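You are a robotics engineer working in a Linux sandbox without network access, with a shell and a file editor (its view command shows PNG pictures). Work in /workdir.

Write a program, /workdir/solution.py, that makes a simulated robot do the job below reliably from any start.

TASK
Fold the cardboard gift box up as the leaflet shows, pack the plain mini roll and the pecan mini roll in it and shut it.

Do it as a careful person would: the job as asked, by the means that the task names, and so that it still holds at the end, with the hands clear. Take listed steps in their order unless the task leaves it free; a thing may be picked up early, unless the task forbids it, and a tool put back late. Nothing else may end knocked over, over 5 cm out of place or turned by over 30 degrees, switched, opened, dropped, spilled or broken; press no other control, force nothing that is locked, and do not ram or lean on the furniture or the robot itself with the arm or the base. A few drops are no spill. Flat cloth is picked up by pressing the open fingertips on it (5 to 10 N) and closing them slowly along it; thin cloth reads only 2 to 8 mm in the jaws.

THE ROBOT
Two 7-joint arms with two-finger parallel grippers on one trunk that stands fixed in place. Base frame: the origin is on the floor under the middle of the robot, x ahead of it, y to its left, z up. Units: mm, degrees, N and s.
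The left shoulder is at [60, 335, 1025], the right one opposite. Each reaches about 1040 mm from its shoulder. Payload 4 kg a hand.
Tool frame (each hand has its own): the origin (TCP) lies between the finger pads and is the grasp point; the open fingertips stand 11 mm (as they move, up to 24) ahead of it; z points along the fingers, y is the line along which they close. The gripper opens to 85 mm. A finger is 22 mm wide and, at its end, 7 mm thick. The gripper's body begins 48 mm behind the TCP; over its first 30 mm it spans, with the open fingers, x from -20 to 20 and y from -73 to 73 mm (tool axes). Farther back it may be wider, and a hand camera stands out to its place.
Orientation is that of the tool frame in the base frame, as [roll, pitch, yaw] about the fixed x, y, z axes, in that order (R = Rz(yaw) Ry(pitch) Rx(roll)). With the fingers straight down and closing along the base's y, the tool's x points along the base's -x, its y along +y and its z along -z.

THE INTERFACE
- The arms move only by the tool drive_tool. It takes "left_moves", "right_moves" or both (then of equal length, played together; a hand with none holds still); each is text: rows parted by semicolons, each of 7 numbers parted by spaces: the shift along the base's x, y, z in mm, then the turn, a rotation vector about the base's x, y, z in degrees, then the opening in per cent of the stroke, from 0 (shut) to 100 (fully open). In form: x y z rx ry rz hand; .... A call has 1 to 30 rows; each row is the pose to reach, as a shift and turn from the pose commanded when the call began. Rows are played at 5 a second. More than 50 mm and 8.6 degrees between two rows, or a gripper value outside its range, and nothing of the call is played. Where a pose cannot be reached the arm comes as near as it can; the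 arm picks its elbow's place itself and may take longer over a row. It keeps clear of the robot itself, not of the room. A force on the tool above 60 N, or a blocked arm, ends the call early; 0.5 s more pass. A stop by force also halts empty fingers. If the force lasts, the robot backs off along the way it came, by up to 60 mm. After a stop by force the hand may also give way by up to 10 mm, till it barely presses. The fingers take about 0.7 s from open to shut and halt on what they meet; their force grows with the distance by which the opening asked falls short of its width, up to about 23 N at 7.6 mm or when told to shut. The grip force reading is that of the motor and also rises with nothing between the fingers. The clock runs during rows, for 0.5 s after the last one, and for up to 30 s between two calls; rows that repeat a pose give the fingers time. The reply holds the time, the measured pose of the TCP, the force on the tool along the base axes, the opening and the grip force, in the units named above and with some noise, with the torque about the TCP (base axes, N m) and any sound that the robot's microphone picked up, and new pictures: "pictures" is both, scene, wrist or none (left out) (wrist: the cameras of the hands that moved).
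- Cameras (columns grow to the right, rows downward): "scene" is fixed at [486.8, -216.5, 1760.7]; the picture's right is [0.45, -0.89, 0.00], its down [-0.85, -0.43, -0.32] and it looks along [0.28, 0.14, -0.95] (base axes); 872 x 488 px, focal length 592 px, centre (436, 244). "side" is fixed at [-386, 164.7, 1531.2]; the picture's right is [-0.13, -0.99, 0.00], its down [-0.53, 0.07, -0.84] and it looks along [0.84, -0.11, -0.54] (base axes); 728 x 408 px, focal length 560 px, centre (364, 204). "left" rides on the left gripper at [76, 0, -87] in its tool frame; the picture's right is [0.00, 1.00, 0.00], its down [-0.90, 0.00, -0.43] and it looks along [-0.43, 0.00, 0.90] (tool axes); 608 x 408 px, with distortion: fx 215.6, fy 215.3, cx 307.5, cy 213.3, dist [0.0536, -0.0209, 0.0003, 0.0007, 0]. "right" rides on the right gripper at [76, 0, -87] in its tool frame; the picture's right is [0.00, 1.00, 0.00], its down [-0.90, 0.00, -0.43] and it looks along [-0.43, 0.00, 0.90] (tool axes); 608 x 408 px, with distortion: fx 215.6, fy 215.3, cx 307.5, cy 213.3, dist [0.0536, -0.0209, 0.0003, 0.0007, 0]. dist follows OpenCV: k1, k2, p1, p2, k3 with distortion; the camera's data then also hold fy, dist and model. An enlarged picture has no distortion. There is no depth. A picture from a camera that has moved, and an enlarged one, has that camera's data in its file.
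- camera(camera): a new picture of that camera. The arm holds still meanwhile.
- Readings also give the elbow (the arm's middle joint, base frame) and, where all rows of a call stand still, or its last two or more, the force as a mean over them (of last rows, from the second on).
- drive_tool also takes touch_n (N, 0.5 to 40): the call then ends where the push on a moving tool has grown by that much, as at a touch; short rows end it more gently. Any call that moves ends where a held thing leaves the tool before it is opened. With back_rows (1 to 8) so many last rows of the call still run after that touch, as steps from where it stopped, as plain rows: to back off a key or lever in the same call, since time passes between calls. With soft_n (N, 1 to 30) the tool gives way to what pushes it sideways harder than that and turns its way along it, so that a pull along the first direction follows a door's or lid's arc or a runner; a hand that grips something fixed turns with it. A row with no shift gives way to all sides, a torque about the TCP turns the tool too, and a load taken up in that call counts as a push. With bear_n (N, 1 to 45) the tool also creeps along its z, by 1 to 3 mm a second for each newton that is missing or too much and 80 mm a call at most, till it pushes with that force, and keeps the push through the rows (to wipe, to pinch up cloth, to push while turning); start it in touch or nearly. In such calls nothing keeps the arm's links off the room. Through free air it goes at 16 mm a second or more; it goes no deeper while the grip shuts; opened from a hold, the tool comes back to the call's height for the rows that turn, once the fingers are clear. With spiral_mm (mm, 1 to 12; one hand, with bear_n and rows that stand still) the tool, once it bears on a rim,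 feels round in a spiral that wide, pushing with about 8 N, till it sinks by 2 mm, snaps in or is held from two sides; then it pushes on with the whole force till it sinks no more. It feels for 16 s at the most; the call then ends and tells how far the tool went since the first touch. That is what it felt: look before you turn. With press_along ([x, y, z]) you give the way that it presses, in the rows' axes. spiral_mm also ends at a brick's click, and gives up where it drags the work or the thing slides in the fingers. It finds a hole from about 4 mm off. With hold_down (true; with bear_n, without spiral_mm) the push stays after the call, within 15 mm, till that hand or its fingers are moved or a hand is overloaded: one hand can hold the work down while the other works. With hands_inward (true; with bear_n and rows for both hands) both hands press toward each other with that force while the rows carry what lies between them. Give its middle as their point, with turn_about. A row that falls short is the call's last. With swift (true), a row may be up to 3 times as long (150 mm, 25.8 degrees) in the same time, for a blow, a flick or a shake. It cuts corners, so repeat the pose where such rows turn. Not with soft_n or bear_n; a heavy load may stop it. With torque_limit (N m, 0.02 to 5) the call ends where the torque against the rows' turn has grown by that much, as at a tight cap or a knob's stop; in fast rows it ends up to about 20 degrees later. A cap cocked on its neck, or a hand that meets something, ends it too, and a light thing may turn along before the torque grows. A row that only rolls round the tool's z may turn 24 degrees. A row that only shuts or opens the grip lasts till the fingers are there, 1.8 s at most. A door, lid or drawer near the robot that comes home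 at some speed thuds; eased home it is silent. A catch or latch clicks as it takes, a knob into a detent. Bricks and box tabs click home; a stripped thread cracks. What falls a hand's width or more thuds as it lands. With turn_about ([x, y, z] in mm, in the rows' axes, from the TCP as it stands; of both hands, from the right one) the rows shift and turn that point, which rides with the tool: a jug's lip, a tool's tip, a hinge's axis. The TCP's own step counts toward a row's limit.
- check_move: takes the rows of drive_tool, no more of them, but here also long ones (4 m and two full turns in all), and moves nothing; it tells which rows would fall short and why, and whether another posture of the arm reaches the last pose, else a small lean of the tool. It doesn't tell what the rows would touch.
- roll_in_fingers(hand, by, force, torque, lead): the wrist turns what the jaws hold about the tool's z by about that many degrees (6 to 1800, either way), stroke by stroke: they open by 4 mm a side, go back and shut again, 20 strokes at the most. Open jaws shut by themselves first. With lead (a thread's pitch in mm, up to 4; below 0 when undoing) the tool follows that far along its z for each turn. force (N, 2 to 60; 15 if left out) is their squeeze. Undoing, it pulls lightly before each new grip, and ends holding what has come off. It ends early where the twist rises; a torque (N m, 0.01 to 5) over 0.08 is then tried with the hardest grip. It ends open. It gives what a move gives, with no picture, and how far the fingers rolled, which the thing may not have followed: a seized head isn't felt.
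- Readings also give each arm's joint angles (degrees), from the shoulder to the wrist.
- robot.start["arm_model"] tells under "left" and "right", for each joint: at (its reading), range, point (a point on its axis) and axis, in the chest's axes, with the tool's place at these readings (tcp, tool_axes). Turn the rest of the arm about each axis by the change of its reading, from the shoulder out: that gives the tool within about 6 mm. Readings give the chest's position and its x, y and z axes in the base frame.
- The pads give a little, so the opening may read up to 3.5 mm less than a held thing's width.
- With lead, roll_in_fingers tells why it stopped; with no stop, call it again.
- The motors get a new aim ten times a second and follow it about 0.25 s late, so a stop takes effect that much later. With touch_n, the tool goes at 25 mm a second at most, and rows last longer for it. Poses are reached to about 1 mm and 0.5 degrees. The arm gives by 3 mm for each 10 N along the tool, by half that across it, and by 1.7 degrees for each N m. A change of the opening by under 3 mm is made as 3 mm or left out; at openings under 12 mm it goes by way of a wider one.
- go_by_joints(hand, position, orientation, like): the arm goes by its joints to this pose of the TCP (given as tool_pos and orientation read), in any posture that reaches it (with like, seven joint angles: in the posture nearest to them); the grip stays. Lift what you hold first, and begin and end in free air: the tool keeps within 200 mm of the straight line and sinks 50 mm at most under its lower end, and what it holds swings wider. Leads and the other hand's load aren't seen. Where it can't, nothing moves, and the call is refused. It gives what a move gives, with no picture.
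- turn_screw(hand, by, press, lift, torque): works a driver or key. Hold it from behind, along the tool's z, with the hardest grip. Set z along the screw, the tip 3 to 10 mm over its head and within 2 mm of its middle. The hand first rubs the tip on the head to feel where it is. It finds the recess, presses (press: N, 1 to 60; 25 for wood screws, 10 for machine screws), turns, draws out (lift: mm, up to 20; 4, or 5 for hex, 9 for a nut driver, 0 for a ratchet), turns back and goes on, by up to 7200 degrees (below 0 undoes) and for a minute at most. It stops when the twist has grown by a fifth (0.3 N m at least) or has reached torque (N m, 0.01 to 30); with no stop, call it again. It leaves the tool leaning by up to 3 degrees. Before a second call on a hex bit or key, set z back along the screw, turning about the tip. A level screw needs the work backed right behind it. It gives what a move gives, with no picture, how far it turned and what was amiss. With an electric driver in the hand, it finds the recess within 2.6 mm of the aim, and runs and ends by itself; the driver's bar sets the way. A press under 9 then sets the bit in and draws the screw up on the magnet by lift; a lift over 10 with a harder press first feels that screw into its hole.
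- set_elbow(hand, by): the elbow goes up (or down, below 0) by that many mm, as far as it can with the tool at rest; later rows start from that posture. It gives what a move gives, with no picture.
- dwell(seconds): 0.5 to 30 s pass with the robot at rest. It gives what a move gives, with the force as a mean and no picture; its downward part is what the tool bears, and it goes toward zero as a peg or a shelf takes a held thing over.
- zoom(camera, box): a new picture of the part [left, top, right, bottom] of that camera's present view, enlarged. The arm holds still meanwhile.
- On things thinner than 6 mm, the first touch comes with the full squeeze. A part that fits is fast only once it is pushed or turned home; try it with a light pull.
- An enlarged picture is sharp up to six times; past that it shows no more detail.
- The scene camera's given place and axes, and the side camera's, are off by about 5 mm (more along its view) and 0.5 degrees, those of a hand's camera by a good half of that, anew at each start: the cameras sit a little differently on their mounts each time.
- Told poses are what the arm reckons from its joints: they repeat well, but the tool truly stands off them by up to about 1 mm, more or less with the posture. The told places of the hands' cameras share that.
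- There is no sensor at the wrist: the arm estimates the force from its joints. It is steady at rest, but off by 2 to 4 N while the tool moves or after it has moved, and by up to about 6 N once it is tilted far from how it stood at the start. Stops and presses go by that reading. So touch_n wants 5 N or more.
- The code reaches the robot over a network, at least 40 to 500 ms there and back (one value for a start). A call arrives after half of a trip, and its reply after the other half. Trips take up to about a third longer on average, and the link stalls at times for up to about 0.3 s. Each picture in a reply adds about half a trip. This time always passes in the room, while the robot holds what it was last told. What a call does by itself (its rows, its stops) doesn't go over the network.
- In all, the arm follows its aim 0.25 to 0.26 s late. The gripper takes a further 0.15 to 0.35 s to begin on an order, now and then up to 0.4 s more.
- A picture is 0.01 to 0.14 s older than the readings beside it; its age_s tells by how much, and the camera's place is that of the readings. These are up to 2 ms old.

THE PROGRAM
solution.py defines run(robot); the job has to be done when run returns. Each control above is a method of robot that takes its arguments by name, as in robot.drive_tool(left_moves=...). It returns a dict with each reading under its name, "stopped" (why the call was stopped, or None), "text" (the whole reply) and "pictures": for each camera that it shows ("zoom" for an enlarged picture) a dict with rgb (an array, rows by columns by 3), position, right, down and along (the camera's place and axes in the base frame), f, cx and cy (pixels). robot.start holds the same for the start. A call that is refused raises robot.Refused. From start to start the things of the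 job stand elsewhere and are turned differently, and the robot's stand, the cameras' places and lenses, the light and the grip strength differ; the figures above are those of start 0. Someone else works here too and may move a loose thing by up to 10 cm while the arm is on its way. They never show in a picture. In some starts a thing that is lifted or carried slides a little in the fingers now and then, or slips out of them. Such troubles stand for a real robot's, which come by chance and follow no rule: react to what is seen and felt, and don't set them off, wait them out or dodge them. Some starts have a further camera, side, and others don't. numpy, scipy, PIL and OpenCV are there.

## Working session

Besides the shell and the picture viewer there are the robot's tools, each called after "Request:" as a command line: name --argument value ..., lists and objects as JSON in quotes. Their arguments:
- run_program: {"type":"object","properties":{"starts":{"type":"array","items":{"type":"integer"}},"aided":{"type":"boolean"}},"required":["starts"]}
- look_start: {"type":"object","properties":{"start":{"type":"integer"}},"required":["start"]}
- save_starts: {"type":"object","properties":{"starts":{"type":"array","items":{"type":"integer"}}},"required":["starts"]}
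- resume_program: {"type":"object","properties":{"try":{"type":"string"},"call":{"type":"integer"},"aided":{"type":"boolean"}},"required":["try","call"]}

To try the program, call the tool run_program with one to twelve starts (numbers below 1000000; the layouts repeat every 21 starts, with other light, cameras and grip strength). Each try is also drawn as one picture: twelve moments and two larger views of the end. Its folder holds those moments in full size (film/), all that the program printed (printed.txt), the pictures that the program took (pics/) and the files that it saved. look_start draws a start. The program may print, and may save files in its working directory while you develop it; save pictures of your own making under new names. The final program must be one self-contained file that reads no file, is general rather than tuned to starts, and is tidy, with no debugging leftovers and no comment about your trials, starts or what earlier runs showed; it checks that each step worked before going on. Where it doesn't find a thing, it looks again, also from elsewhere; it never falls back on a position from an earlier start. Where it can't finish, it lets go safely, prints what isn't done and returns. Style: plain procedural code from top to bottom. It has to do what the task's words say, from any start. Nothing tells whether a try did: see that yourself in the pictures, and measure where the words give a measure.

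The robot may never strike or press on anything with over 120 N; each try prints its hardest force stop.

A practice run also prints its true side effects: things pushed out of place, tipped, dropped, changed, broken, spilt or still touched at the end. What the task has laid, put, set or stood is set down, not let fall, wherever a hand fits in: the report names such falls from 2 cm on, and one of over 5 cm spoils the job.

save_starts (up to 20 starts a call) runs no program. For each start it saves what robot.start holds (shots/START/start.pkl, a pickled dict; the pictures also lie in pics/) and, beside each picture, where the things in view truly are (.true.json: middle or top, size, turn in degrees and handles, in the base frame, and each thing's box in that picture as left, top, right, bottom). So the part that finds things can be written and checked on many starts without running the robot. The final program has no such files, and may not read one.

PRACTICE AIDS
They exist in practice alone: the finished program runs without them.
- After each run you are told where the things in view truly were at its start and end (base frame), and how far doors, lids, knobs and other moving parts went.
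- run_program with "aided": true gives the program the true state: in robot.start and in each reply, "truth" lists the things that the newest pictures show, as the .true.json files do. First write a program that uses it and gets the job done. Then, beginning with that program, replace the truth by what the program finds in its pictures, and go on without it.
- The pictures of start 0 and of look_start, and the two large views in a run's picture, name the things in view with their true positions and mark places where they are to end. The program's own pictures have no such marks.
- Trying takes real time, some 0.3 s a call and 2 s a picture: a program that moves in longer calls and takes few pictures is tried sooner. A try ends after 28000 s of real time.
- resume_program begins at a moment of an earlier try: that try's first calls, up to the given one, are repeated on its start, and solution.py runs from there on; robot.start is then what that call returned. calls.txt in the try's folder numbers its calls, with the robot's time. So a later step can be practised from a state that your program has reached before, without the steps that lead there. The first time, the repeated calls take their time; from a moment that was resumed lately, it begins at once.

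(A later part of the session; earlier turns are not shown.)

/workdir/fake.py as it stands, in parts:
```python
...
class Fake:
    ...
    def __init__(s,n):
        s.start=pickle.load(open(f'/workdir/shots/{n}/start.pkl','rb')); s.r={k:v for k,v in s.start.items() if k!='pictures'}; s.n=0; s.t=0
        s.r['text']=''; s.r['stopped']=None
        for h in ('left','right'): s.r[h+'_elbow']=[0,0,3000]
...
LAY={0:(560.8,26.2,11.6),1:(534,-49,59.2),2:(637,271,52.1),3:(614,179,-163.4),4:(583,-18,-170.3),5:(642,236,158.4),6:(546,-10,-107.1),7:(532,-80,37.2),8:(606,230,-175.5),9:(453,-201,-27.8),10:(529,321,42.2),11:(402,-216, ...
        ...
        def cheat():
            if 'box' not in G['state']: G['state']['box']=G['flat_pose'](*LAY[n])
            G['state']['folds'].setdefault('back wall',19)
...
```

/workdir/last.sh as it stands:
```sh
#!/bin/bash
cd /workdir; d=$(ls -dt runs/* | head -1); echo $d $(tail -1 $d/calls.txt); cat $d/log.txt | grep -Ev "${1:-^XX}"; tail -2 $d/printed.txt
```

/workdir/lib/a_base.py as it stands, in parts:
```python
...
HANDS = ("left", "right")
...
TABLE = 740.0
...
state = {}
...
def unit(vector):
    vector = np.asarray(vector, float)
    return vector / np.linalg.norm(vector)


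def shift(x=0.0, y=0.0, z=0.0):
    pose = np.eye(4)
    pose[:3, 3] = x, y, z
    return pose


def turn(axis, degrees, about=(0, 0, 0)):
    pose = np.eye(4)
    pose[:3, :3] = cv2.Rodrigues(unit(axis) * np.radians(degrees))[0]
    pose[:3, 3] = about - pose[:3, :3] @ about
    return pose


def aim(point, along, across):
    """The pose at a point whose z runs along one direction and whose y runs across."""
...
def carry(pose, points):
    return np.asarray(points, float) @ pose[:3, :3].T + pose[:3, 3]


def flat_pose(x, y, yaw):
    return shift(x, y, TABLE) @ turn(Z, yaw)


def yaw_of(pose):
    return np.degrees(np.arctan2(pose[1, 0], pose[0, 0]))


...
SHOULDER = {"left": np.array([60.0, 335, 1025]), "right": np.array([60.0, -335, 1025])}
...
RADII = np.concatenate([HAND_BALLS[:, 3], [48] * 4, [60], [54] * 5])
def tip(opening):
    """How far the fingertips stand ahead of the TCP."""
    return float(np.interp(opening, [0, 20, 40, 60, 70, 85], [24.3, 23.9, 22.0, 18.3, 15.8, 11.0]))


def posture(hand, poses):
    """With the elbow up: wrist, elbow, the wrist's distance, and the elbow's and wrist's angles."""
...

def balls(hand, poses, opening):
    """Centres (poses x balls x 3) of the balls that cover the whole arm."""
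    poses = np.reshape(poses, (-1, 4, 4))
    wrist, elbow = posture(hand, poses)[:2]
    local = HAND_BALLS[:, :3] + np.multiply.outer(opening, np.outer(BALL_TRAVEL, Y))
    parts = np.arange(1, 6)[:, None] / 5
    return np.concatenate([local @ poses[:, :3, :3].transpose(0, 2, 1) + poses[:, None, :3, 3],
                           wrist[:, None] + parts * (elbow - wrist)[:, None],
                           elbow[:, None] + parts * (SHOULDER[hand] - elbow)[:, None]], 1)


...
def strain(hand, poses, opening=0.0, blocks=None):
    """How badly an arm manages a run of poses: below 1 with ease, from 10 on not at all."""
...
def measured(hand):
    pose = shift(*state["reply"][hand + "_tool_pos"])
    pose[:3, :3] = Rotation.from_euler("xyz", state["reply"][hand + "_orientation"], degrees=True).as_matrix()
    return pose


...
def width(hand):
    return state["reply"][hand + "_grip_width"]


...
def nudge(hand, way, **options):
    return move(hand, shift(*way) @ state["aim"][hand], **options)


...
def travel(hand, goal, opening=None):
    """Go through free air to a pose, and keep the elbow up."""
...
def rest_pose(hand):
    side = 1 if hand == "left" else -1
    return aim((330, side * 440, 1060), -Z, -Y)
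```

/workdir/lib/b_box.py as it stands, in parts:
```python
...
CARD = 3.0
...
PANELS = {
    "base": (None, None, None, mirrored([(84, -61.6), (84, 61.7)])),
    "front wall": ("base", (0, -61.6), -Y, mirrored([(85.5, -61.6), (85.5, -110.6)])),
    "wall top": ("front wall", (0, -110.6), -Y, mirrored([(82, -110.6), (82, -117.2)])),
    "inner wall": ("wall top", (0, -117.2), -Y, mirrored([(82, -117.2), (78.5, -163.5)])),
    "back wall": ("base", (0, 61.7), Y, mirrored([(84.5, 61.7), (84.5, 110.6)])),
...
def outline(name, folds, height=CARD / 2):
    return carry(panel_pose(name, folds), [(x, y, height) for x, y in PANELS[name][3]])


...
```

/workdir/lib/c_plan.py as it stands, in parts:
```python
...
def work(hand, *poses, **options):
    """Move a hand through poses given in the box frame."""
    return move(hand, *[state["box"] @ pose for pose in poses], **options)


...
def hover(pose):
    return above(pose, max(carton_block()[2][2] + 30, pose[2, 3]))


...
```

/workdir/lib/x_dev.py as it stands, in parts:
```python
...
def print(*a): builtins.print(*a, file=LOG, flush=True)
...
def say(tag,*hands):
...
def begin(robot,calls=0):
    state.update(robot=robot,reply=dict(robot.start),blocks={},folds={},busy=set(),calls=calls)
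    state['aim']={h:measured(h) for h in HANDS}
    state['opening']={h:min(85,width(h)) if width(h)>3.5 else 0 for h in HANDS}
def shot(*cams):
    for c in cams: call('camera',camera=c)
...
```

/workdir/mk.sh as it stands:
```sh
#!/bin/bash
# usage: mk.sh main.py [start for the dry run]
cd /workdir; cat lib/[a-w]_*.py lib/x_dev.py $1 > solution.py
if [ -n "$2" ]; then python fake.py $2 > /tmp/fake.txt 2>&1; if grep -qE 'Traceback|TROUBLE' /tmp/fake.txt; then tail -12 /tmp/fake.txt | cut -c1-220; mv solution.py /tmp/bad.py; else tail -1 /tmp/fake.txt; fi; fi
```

View /workdir/my/v1.png

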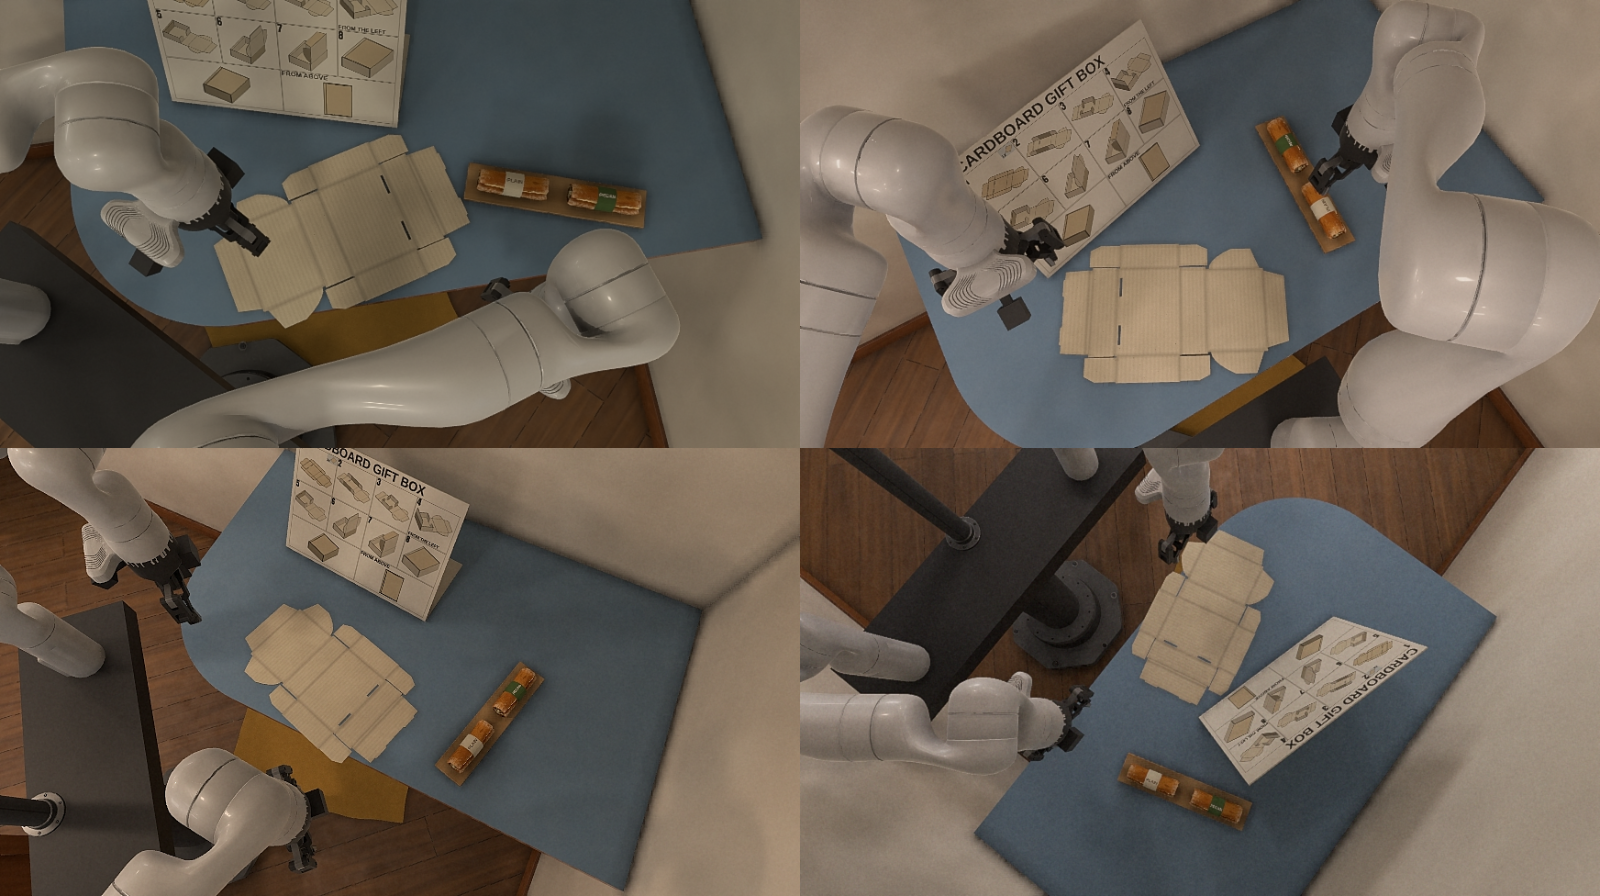

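```bash
cd /workdir && sed -i "s/np.array(p.get('dist') or \[0,0,0,0,0\],float)/np.array(p.get('dist',[0,0,0,0,0]),float)/" /tmp/stat.py && python /tmp/stat.py
```

```text
scene 21 card [-0.22 -0.21 -0.17 -0.14 -0.12] table [0.05 0.07 0.1  0.13 0.15] bright [102. 137. 151.]
side 21 card [-0.22 -0.2  -0.17 -0.15 -0.09] table [0.04 0.07 0.1  0.14 0.14] bright [103. 121. 216.]
left 21 card [-0.2  -0.19 -0.17 -0.15 -0.14] table [0.07 0.08 0.1  0.12 0.14] bright [110. 142. 181.]
right 21 card [-0.21 -0.2  -0.18 -0.15 -0.13] table [0.06 0.07 0.09 0.12 0.13] bright [104. 148. 193.]
{'position': array([ 287.8,  865.1, 1823.3]), 'right': array([-0.9114, -0.4115,  0.    ]), 'down': array([-0.3151,  0.6978, -0.6433]), 'along': array([ 0.2647, -0.5863, -0.7656]), 'f': 528.0, 'cx': 364.0, 'cy': 204.0, 'age_s': 0.103, 'rgb': (408, 728, 3)}
['stopped', 'text', 'time', 'left_tool_pos', 'left_orientation', 'left_contact_force', 'left_moment', 'left_grip_width', 'left_grip_force', 'left_joint angles', 'left_elbow', 'right_tool_pos', 'right_orientation', 'right_contact_force', 'right_moment', 'right_grip_width', 'right_grip_force', 'right_joint angles', 'right_elbow', 'chest position', 'chest axes', 'pictures', 'arm_model']
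```

```bash
cd /workdir && git init -q 2>/dev/null; mkdir -p old && cp -r lib old/lib_v1 && mv lib/c_plan.py lib/e_plan.py && mv lib/d_ops.py lib/f_ops.py && cat > lib/c_room.py <<'EOF'


# ---------------------------------------------------------------- pictures

def project(view, points):
    """Pixels and depths of points in a view."""
    local = (points - view["position"]) @ view["axes"].T
    depth = np.maximum(local[..., 2:], 1)
    return view["f"] * local[..., :2] / depth + view["centre"], depth[..., 0]


def sample(image, pixels):
    """An image's values at pixels given in rows and columns; 0 outside it."""
    return cv2.remap(image, np.clip(pixels, -9, 9999).astype(np.float32), None, cv2.INTER_LINEAR)


def as_view(picture, camera):
    """A picture without distortion, with how blue each pixel is and which ones the robot does not hide."""
    rgb, f, centre = picture["rgb"], picture["f"], np.array([picture["cx"], picture["cy"]])
    clear = np.ones(rgb.shape[:2], np.float32)
    if "dist" in picture:
        lens = np.array([[f, 0, centre[0]], [0, picture["fy"], centre[1]], [0, 0, 1]])
        plain = np.array([[f, 0, centre[0]], [0, f, centre[1]], [0, 0, 1]])
        rgb, clear = (cv2.undistort(image, lens, np.array(picture["dist"]), None, plain) for image in (rgb, clear))
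    view = {"camera": camera, "f": f, "centre": centre, "position": np.array(picture["position"]), "clear": clear,
            "axes": np.array([picture["right"], picture["down"], picture["along"]]),
            "rgb": cv2.GaussianBlur(rgb.astype(np.float32), (0, 0), 0.8)}
    red, _, blue = view["rgb"].transpose(2, 0, 1)
    view["blue"] = (blue - red) / (blue + red + 10)
    table = view["blue"][(view["blue"] > 0.02) & (blue > 40)]
    view["blue"] -= np.median(table) if table.size > 500 else 0.1
    for hand in HANDS:
        centres = balls(hand, measured(hand), width(hand), np.array([state["reply"][hand + "_elbow"]]))[0]
        count = 7 if hand == camera else len(RADII)
        for pixel, depth, radius in zip(*project(view, centres[:count]), RADII * 1.25 + 2):
            if depth > radius:
                stretch = np.hypot(1, np.linalg.norm(pixel - centre) / f)
                if stretch < 3:
                    cv2.circle(clear, tuple(pixel.astype(int).tolist()), int(f * radius / depth * stretch), 0, -1)
    return view


# ---------------------------------------------------------------- the room
# Maps of the table's plane have a row for each x and a column for each y.

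CELL = 5.0
MAP_CORNER = np.array([0.0, -1200.0])
MAP = np.dstack([*np.mgrid[0:1600:CELL, -1200:1000:CELL], np.full((320, 440), TABLE)])
LEAFLET = np.array([(x, y, z) for y in (-210, 210) for x, z in ((-97, 0), (0, 265), (97, 0))], float)
ROLL = np.array([125.0, 42.0, 38.0])


def cells(points):
    """Columns and rows of points on a map."""
    return ((points[..., :2] - MAP_CORNER) / CELL)[..., ::-1]


def look_up(name, points):
    """The values of one of the room's maps under points."""
    columns, rows = np.moveaxis(np.rint(cells(points)).astype(int), -1, 0)
    return state[name][np.clip(rows, 0, MAP.shape[0] - 1), np.clip(columns, 0, MAP.shape[1] - 1)]


def painted(*polygons, shape=MAP.shape[:2]):
    mask = np.zeros(shape, np.uint8)
    for polygon in polygons:
        cv2.fillPoly(mask, [np.rint(np.asarray(polygon) * 16).astype(np.int32)], 1, shift=4)
    return mask


def distance_to(mask):
    return CELL * cv2.distanceTransform((mask == 0).astype(np.uint8), cv2.DIST_L2, 5)


def opened(mask, size):
    return cv2.morphologyEx(mask.astype(np.uint8), cv2.MORPH_OPEN, np.ones((size, size), np.uint8)) > 0


def from_above(view):
    """Where a view shows the table's plane, and how blue it is there."""
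    pixels = project(view, MAP)[0]
    steep = view["position"][2] - TABLE > 0.42 * np.linalg.norm(MAP - view["position"], axis=2)
    return (sample(view["clear"], pixels) > 0.99) & steep, sample(view["blue"], pixels)


def refine(score, start, steps, rounds=4):
    """Climb to the best score by ever finer steps."""
    best, moves = (score(start), np.array(start, float)), np.array(list(itertools.product((0, -1, 1), repeat=len(start))))
    for scale in 0.5 ** np.arange(rounds):
        for _ in range(20):
            step = max(((score(place), place) for place in best[1] + moves[1:] * steps * scale), key=lambda s: s[0])
            if step[0] <= best[0]:
                break
            best = step
    return best


def find_blank(bare, card):
    """The flat blank's pose, and how well its shape fits there (1 at best)."""
    best, size = (-np.inf, None), 121
    for yaw in range(0, 360, 4):
        shape = painted(*[carry(turn(Z, yaw), outline(name, {}))[:, 1::-1] / CELL + size // 2 for name in PANELS],
                        shape=(size, size)).astype(np.float32)
        rim = cv2.dilate(shape, np.ones((7, 7))) - shape
        score = (cv2.filter2D(card - 3 * bare, -1, shape, borderType=cv2.BORDER_CONSTANT)
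                 + cv2.filter2D(bare - card, -1, 2 * rim, borderType=cv2.BORDER_CONSTANT)) / (shape + 2 * rim).sum()
        cell = np.unravel_index(score.argmax(), score.shape)
        best = max(best, (score[cell], flat_pose(*MAP[cell][:2], yaw)), key=lambda fit: fit[0])
    return best


def find_leaflet(views, bares, pales):
    """The pose of the standing leaflet whose outline best covers the pale part of the table in each view."""
    weights = [pale - 2.0 * bare for bare, pale in zip(bares, pales)]

    def score(place):
        corners, total = carry(flat_pose(*place), LEAFLET), 0
        for view, weight in zip(views, weights):
            rays = corners - view["position"]
            stretch = np.minimum((view["position"][2] - TABLE) / np.maximum(-rays[:, 2:], 1), 6)
            shadow = cv2.convexHull(cells(view["position"] + rays * stretch).astype(np.float32))[:, 0]
            total += cv2.mean(weight, mask := painted(shadow))[0] * cv2.countNonZero(mask)
        return total

    covered = opened(sum(pales) * (sum(bares) == 0), 9)
    if not covered.any():
        return None
    middle = MAP[np.unravel_index(distance_to(~covered).argmax(), covered.shape)][:2]
    starts = [(*(middle + (x, y)), yaw) for x in (-100, 0, 100) for y in (-100, 0, 100) for yaw in range(0, 180, 15)]
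    fits = [refine(score, start, (32, 32, 8)) for start in sorted(starts, key=score)[-3:]]
    return flat_pose(*max(fits, key=lambda fit: fit[0])[1])


def map_room(views):
    """Find the table, the blank and the leaflet, and note what the arms and the carton must keep off."""
    seens, blues = zip(*map(from_above, views))
    bares = [opened(seen & (blue > -0.06), 3) for seen, blue in zip(seens, blues)]
    bare = np.any(bares, 0)
    _, labels, stats, _ = cv2.connectedComponentsWithStats(cv2.dilate(bare.astype(np.uint8), np.ones((5, 5))))
    if len(stats) < 2:
        return False
    bare &= labels == 1 + stats[1:, cv2.CC_STAT_AREA].argmax()
    rim = cv2.convexHull(MAP[bare][:, :2].astype(np.float32))[:, 0]
    table = painted(cells(rim)) > 0
    card = np.any([seen & (abs(blue + 0.28) < 0.075) for seen, blue in zip(seens, blues)], 0) & ~bare
    fit, state["box"] = find_blank(bare.astype(np.float32), card.astype(np.float32))
    blank = distance_to(painted(*[cells(carry(state["box"], outline(name, {}))) for name in PANELS])) < 18
    state["inside"] = distance_to(~table) - distance_to(table)
    things = (state["inside"] > 15) & ~bare & ~blank
    leaflet = find_leaflet(views, [part & bare for part in bares],
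                           [1.0 * (things & seen & (abs(blue + 0.22) < 0.12)) for seen, blue in zip(seens, blues)])
    print('FIT',round(fit,2))
    if fit < 0.5 or leaflet is None:
        return False
    state["free"] = distance_to(opened(things, 4) | painted(cells(carry(leaflet, LEAFLET[[0, 2, 5, 3]])))
                                | (MAP[..., 0] < 120))
    state["blocks"] = {("leaflet", top): (leaflet, np.array([-half, -210, 0]), np.array([half, 210, top]))
                       for half, top in ((97, 66), (73, 132), (49, 198), (25, 265))}
    corners = np.c_[cv2.boxPoints(cv2.minAreaRect(rim)), [TABLE] * 4]
    for k, (first, second) in enumerate(zip(corners, np.roll(corners, 1, 0))):
        outward = unit(first + second - 2 * corners.mean(0))
        if all(outward @ (first - shoulder) > 120 for shoulder in SHOULDER.values()):
            state["blocks"]["wall", k] = (aim(first, outward, Z), np.array([-3000, -3000, 0]), np.full(3, 3000))
    return True
EOF
python - <<'EOF'
s=open('/workdir/lib/a_base.py').read()
s=s.replace('''def balls(hand, poses, opening):
    """Centres (poses x balls x 3) of the balls that cover the whole arm."""
    poses = np.reshape(poses, (-1, 4, 4))
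    wrist, elbow = posture(hand, poses)[:2]
''','''def balls(hand, poses, opening, elbow=None):
    """Centres (poses x balls x 3) of the balls that cover the whole arm."""
    poses = np.reshape(poses, (-1, 4, 4))
    wrist, raised = posture(hand, poses)[:2]
    elbow = raised if elbow is None else elbow
''')
open('/workdir/lib/a_base.py','w').write(s)
EOF
cat > t_room.py <<'EOF'
import pickle,sys,glob,time
from fake import LAY
exec(''.join(open(f).read() for f in sorted(glob.glob('/workdir/lib/[a-c]_*.py'))))
tiles=[]; rooms={}
for n in range(21):
    s=pickle.load(open(f'/workdir/shots/{n}/start.pkl','rb')); state.clear(); state['reply']=s; t=time.time()
    views=[as_view(p,c) for c,p in s['pictures'].items() if c!='side']
    ok=map_room(views); B=state['box']; L=state.get('blocks',{}).get(('leaflet',66),[np.eye(4)])[0]
    print(n,ok,(B[:2,3]-LAY[n][:2]).round(),round((yaw_of(B)-LAY[n][2]+180)%360-180,1),'leaf',L[:2,3].round(),round(yaw_of(L)),'%.1fs'%(time.time()-t))
    im=sample(views[0]['rgb'],project(views[0],MAP)[0]).astype(np.uint8).copy()
    if ok:
        rooms[n]={k:state[k] for k in ('free','inside','blocks')}
        im[(state['free']>0)&(state['free']<6)]=(255,0,0); im[abs(state['inside'])<6]=(255,255,0)
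        for k,b in state['blocks'].items():
            if k[0]=='wall': im[abs((MAP-b[0][:3,3])@b[0][:3,2])<4]=(255,0,255)
        cv2.polylines(im,[np.rint(cells(carry(L,LEAFLET[[0,2,5,3]]))).astype(np.int32)],True,(0,255,255))
    for name in PANELS: cv2.polylines(im,[np.rint(cells(carry(B,outline(name,{})))).astype(np.int32)],True,(0,255,0))
    im=im[::-1,::-1][20:,30:400].copy(); cv2.putText(im,str(n),(4,20),0,.7,(255,255,255),2); tiles.append(im)
pickle.dump(rooms,open('/workdir/my/rooms.pkl','wb'))
tiles+=[tiles[0]*0]*4
cv2.imwrite('/workdir/my/v1.png',np.vstack([np.hstack(tiles[i:i+5]) for i in range(0,25,5)])[...,::-1])
EOF
python t_room.py | paste - -
```

```text
FIT 0.88	0 True [ 4. -1.] 0.4 leaf [797. 270.] 53 1.5s
FIT 0.79	1 True [ 6. -1.] 0.8 leaf [690. 241.] 27 1.3s
FIT 0.92	2 True [ 3. -1.] -0.1 leaf [863. 435.] 51 1.3s
FIT 0.8	3 True [ 1. 11.] -0.6 leaf [929. 184.] 0 1.4s
FIT 0.83	4 True [2. 3.] -1.7 leaf [777. 243.] 56 1.5s
FIT 0.88	5 True [ 3. -1.] 1.6 leaf [1010.  116.] 2 1.4s
FIT 0.83	6 True [-1.  5.] -0.9 leaf [757. 353.] 60 1.4s
FIT 0.78	7 True [  3. -10.] -1.2 leaf [743. 178.] 52 1.4s
FIT 0.84	8 True [ 4. -5.] -0.5 leaf [952. 246.] 173 1.4s
FIT 0.88	9 True [ 7. -9.] -0.2 leaf [ 818. -333.] -177 1.4s
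FIT 0.85	10 True [-4.  4.] 1.8 leaf [826. 425.] 56 1.5s
FIT 0.9	11 True [3. 1.] 0.6 leaf [ 712. -244.] 16 1.4s
FIT 0.74	12 True [1. 2.] -1.0 leaf [728. 316.] 64 1.4s
FIT 0.84	13 True [-7. -4.] -0.8 leaf [796. 388.] 37 1.5s
FIT 0.84	14 True [ 6. -4.] 2.4 leaf [ 809. -298.] -2 1.4s
FIT 0.79	15 True [-5. 12.] 1.0 leaf [993. 199.] -7 1.4s
FIT 0.93	16 True [2. 2.] 0.1 leaf [815. 365.] 47 1.5s
FIT 0.85	17 True [-2.  0.] -0.8 leaf [850. 297.] 41 1.5s
FIT 0.74	18 True [ -3. -13.] 2.4 leaf [910. 258.] 48 1.5s
FIT 0.83	19 True [-2.  0.] 0.6 leaf [1124.   56.] 0 1.5s
FIT 0.8	20 True [-11.  -2.] -0.1 leaf [850. 165.] -17 1.5s
```

View /workdir/my/v1.png

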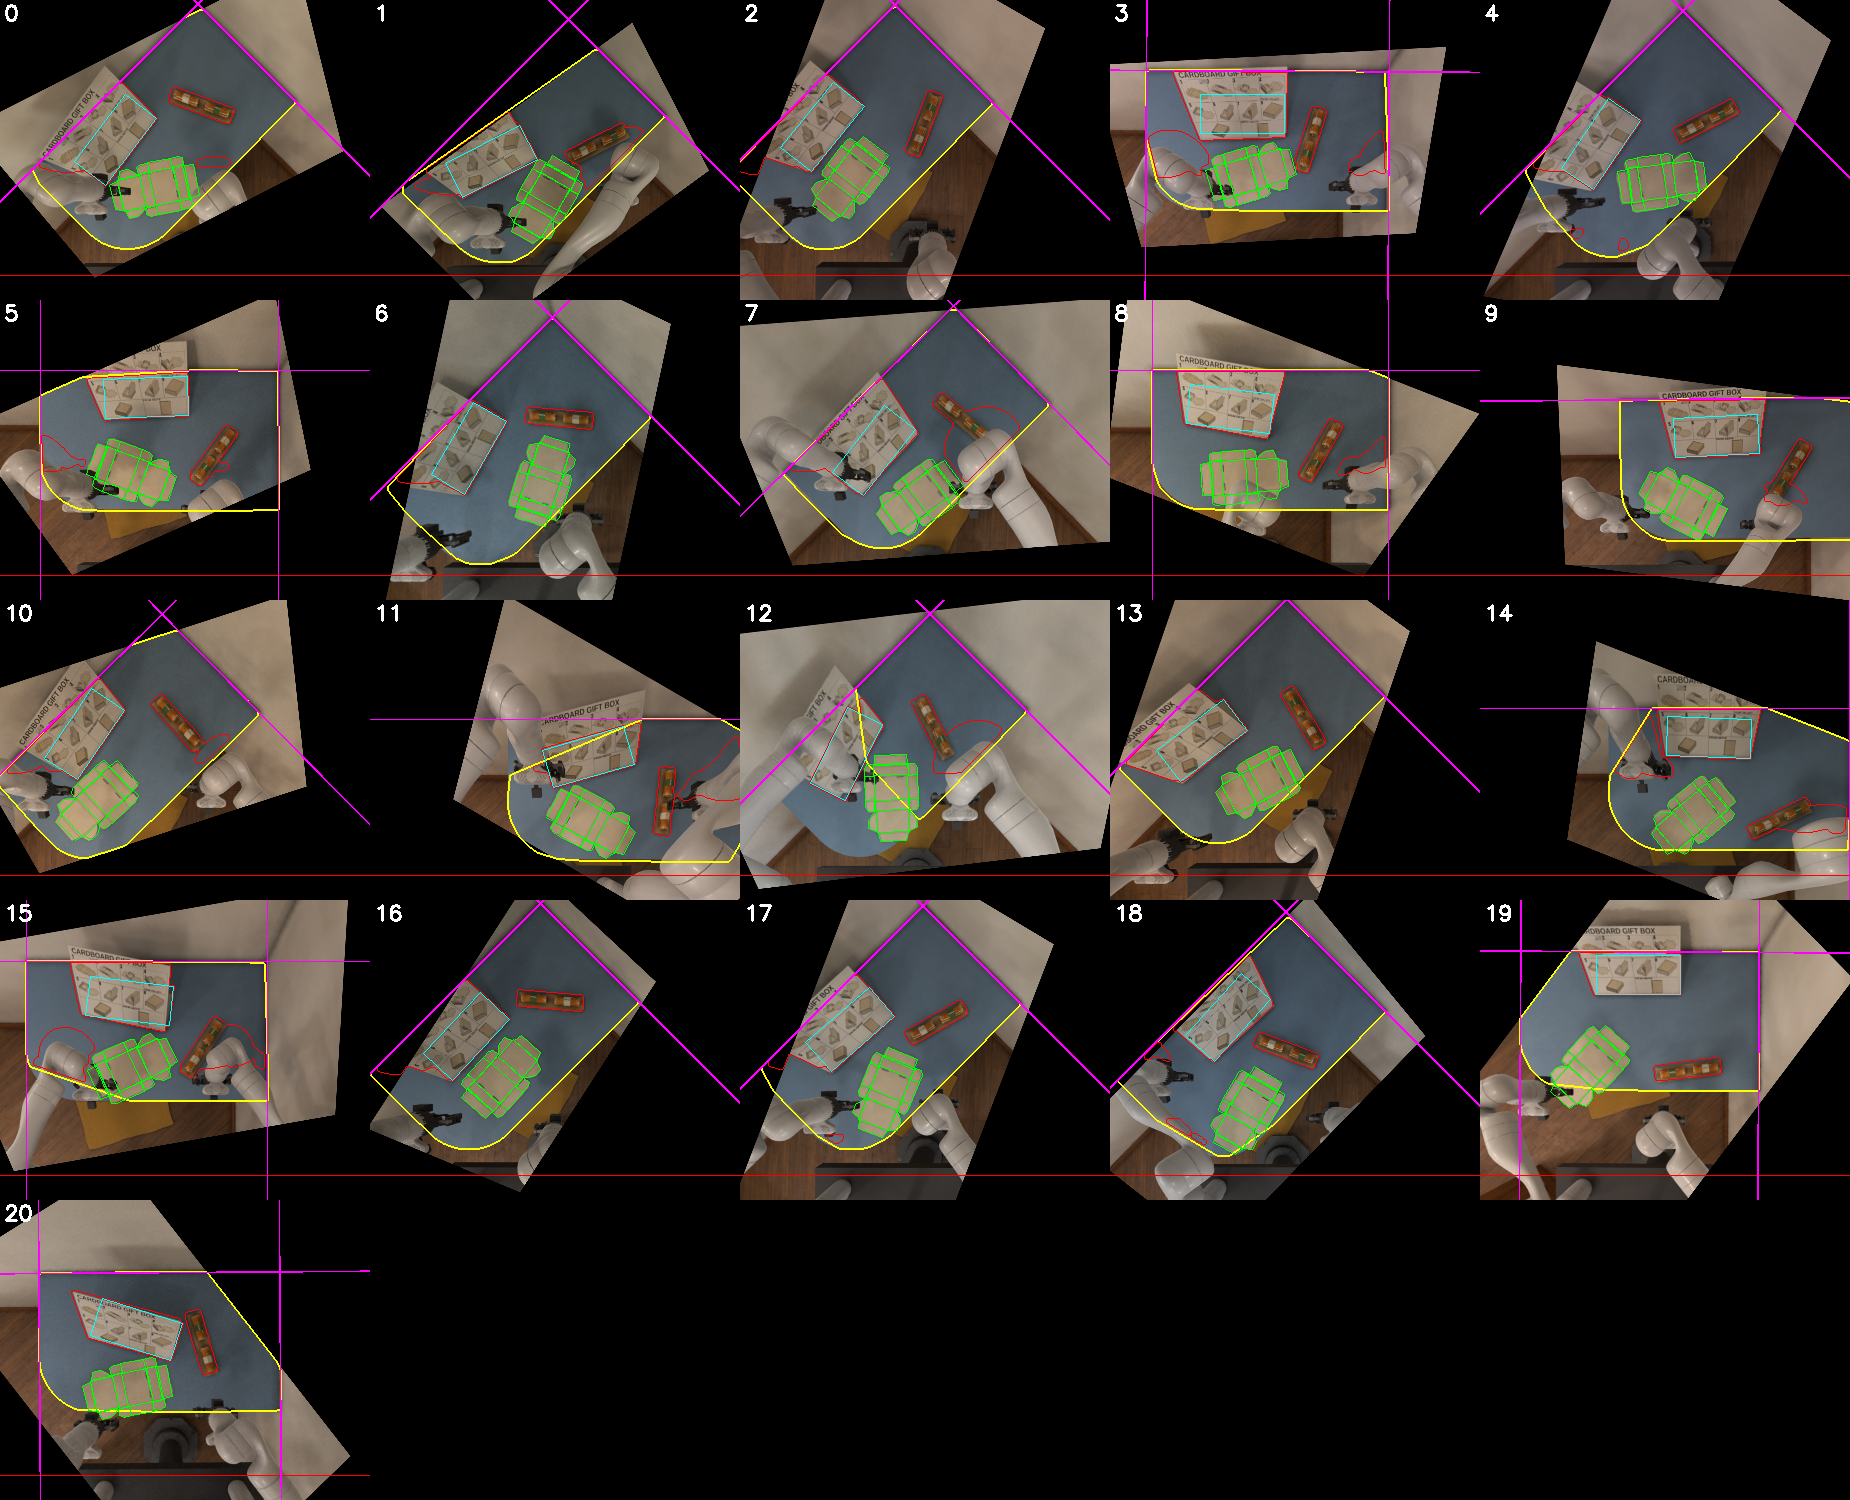

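```bash
cd /workdir && python - <<'EOF'
s=open('lib/c_room.py').read()
s=s.replace('''    if len(stats) < 2:
        return False
    bare &= labels == 1 + stats[1:, cv2.CC_STAT_AREA].argmax()
''','''    bare &= stats[labels, cv2.CC_STAT_AREA] > 800
    if not bare.any():
        return False
''')
open('lib/c_room.py','w').write(s)
EOF
sed -i "s/ if c!='side'\]/]/" t_room.py; python t_room.py | awk '{print $2}' | tr '\n' ' '
cat > src/e26.py <<'EOF'
def run(robot):
    begin(robot); cheat()
    travel('right',rest_pose('right'))
    B=state['box']
    for v,n in ((0,10),(45,16)):
        pose=min((aim((0,v,CARD+tip(85)),-Z,Y)@turn(Z,r) for r in (0,180)),key=lambda p:strain('left',B@p))
        travel('left',state['box']@hover(pose),85)
        work('left',shift(z=5)@pose); work('left',shift(z=-n/2.5)@pose,step=4); say('press','left')
        for m in (shift(-30,0),shift(-30,-40)@turn(Z,-25),shift(0,0)@turn(Z,10)):
            work('left',m@shift(z=-n/2.5)@pose,step=15,swing=5); say('moved','left')
        nudge('left',60*Z); shot('scene'); say('up'); cheat()
EOF
./mk.sh src/e26.py 9
```

```text
0.87 True 0.78 True 0.94 True 0.84 True 0.83 True 0.9 True 0.84 True 0.82 True 0.9 True 0.88 True 0.81 True 0.87 True 0.78 True 0.85 True 0.84 True 0.81 True 0.89 True 0.85 True 0.72 True 0.82 True 0.8 True start 9 calls 17 sim 32 cpu 0.0
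```

Request:
run_program --starts '[9]' --aided true

```text
start 9: the program ran to its end; ended at 35 s after 20 calls; force stops 0; side effects: none; picture: runs/054_start9/film.png
truly, at the start (base frame, mm): cardboard gift box middle [453.0, -201.0, 741.0], turned -28.0 degrees; plain mini roll middle [692.0, -737.0, 767.0], turned 148.0 degrees; cardboard gift box inside top [453.0, -199.0, 743.0], turned -28.0 degrees; pecan mini roll middle [557.0, -652.0, 767.0], turned 148.0 degrees; cardboard gift box left back ear middle [397.0, -74.0, 741.0], turned to 0.0 degrees (shut 90.0, open 0.0); cardboard gift box left lid wing middle [446.0, -5.0, 741.0], turned to 0.0 degrees (shut 90.0, open 0.0); cardboard gift box left side middle [356.0, -150.0, 741.0], turned to 0.0 degrees (shut 90.0, open 0.0); cardboard gift box back wall middle [493.0, -124.0, 741.0], turned to -0.0 degrees (shut 90.0, open 0.0); cardboard gift box lid middle [531.0, -53.0, 741.0], turned to -0.0 degrees (shut 90.0, open 0.0); cardboard gift box lid flap middle [566.0, 15.0, 741.0], turned to 0.0 degrees (shut 90.0, open 0.0); cardboard gift box inner wall middle [387.0, -326.0, 741.0], turned to -0.0 degrees (shut 90.0, open 0.0); cardboard gift box left front ear middle [316.0, -227.0, 741.0], turned to -0.0 degrees (shut 90.0, open 0.0); cardboard gift box wall top middle [399.0, -302.0, 741.0], turned to -0.0 degrees (shut 90.0, open 0.0); cardboard gift box right lid wing middle [618.0, -95.0, 741.0], turned to 0.0 degrees (shut 90.0, open 0.0); cardboard gift box front wall middle [412.0, -277.0, 741.0], turned to -0.0 degrees (shut 90.0, open 0.0); cardboard gift box right back ear middle [588.0, -175.0, 741.0], turned to 0.0 degrees (shut 90.0, open 0.0)
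truly, at the end (base frame, mm): cardboard gift box middle [453.0, -209.0, 742.0], turned -24.0 degrees; plain mini roll middle [692.0, -737.0, 767.0], turned 148.0 degrees; cardboard gift box inside top [453.0, -207.0, 743.0], turned -24.0 degrees; pecan mini roll middle [557.0, -652.0, 767.0], turned 148.0 degrees; cardboard gift box back wall middle [488.0, -130.0, 742.0], turned to -0.0 degrees (shut 90.0, open 0.0); cardboard gift box left back ear middle [389.0, -86.0, 742.0], turned to 0.2 degrees (shut 90.0, open 0.0); cardboard gift box left side middle [354.0, -164.0, 742.0], turned to 0.2 degrees (shut 90.0, open 0.0); cardboard gift box lid middle [522.0, -56.0, 741.0], turned to 0.0 degrees (shut 90.0, open 0.0); cardboard gift box right back ear middle [587.0, -176.0, 742.0], turned to 0.2 degrees (shut 90.0, open 0.0); cardboard gift box right side middle [552.0, -254.0, 742.0], turned to 0.2 degrees (shut 90.0, open 0.0); cardboard gift box front wall middle [417.0, -287.0, 742.0], turned to 0.0 degrees (shut 90.0, open 0.0); cardboard gift box left lid wing middle [434.0, -14.0, 742.0], turned to 0.3 degrees (shut 90.0, open 0.0); cardboard gift box right lid wing middle [612.0, -94.0, 742.0], turned to 0.1 degrees (shut 90.0, open 0.0); cardboard gift box wall top middle [405.0, -313.0, 742.0], turned to 0.0 degrees (shut 90.0, open 0.0); cardboard gift box left front ear middle [318.0, -243.0, 742.0], turned to 0.1 degrees (shut 90.0, open 0.0); cardboard gift box right front ear middle [515.0, -333.0, 742.0], turned to 0.1 degrees (shut 90.0, open 0.0)
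truly, parts that move: cardboard gift box left back ear turns from 90 (shut) to 0 (open) degrees: 0 at the start, 0 to 0.2 on the way, 0.2 at the end; cardboard gift box left lid wing turns from 90 (shut) to 0 (open) degrees: 0 at the start, 0 to 0.3 on the way, 0.3 at the end; cardboard gift box left side turns from 90 (shut) to 0 (open) degrees: 0 at the start, 0 to 0.2 on the way, 0.2 at the end; cardboard gift box back wall turns from 90 (shut) to 0 (open) degrees: -0 at the start, -0 to -0 on the way, -0 at the end; cardboard gift box lid turns from 90 (shut) to 0 (open) degrees: -0 at the start, -0 to -0 on the way, 0 at the end; cardboard gift box lid flap turns from 90 (shut) to 0 (open) degrees: 0 at the start, 0 to 0 on the way, 0 at the end; cardboard gift box inner wall turns from 90 (shut) to 0 (open) degrees: -0 at the start, -0 to -0 on the way, 0 at the end; cardboard gift box left front ear turns from 90 (shut) to 0 (open) degrees: -0 at the start, -0 to 0.1 on the way, 0.1 at the end
```

```bash
cd /workdir && ./last.sh
```

```text
runs/054_start9 20 34.5 s camera
press #7 | l[ 1. -1. 14.] e[ 0.6 -1.   3.5] F[0.1 1.8 5.4] w85.8 | box[ 1. -0.  1.] y0 t0
moved #8 | l[-29.  -1.  14.] e[ 1.4 -0.5  3.8] F[ 1.6 -0.1  6.4] w85.1 | box[-21.  -0.   1.] y-1 t0
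moved #9 | l[-29. -39.  13.] e[0.8 1.3 3. ] F[0.7 2.2 6.7] w86.1 | box[-18. -21.   1.] y-8 t0
moved #10 | l[-1. -3. 14.] e[-0.8 -3.1  3.7] F[-3.5 -1.9  7.1] w85.1 | box[ 3. -0.  1.] y2 t0
up #12 | box[ 3. -0.  1.] y2 t0
press #15 | l[ 1. 44. 14.] e[ 1.  -1.1  5.9] F[-2.8  2.   9.5] w85.8 | box[-0. -0.  1.] y0 t0
moved #16 | l[-27.  44.  14.] e[ 2.8 -0.6  5.9] F[3.2 0.  4.6] w85.8 | box[-21.   0.   1.] y0 t0
moved #17 | l[-10.   1.  13.] e[1.3 0.3 5.8] F[-0.8  2.3  7.9] w85.8 | box[-11. -27.   1.] y-8 t0
moved #18 | l[-7. 40. 13.] e[ 0.5 -4.1  5.7] F[-1.5 -2.5  7.6] w85.8 | box[-0. -8.  1.] y0 t0
up #20 | box[ 1. -7.  2.] y0 t0
```

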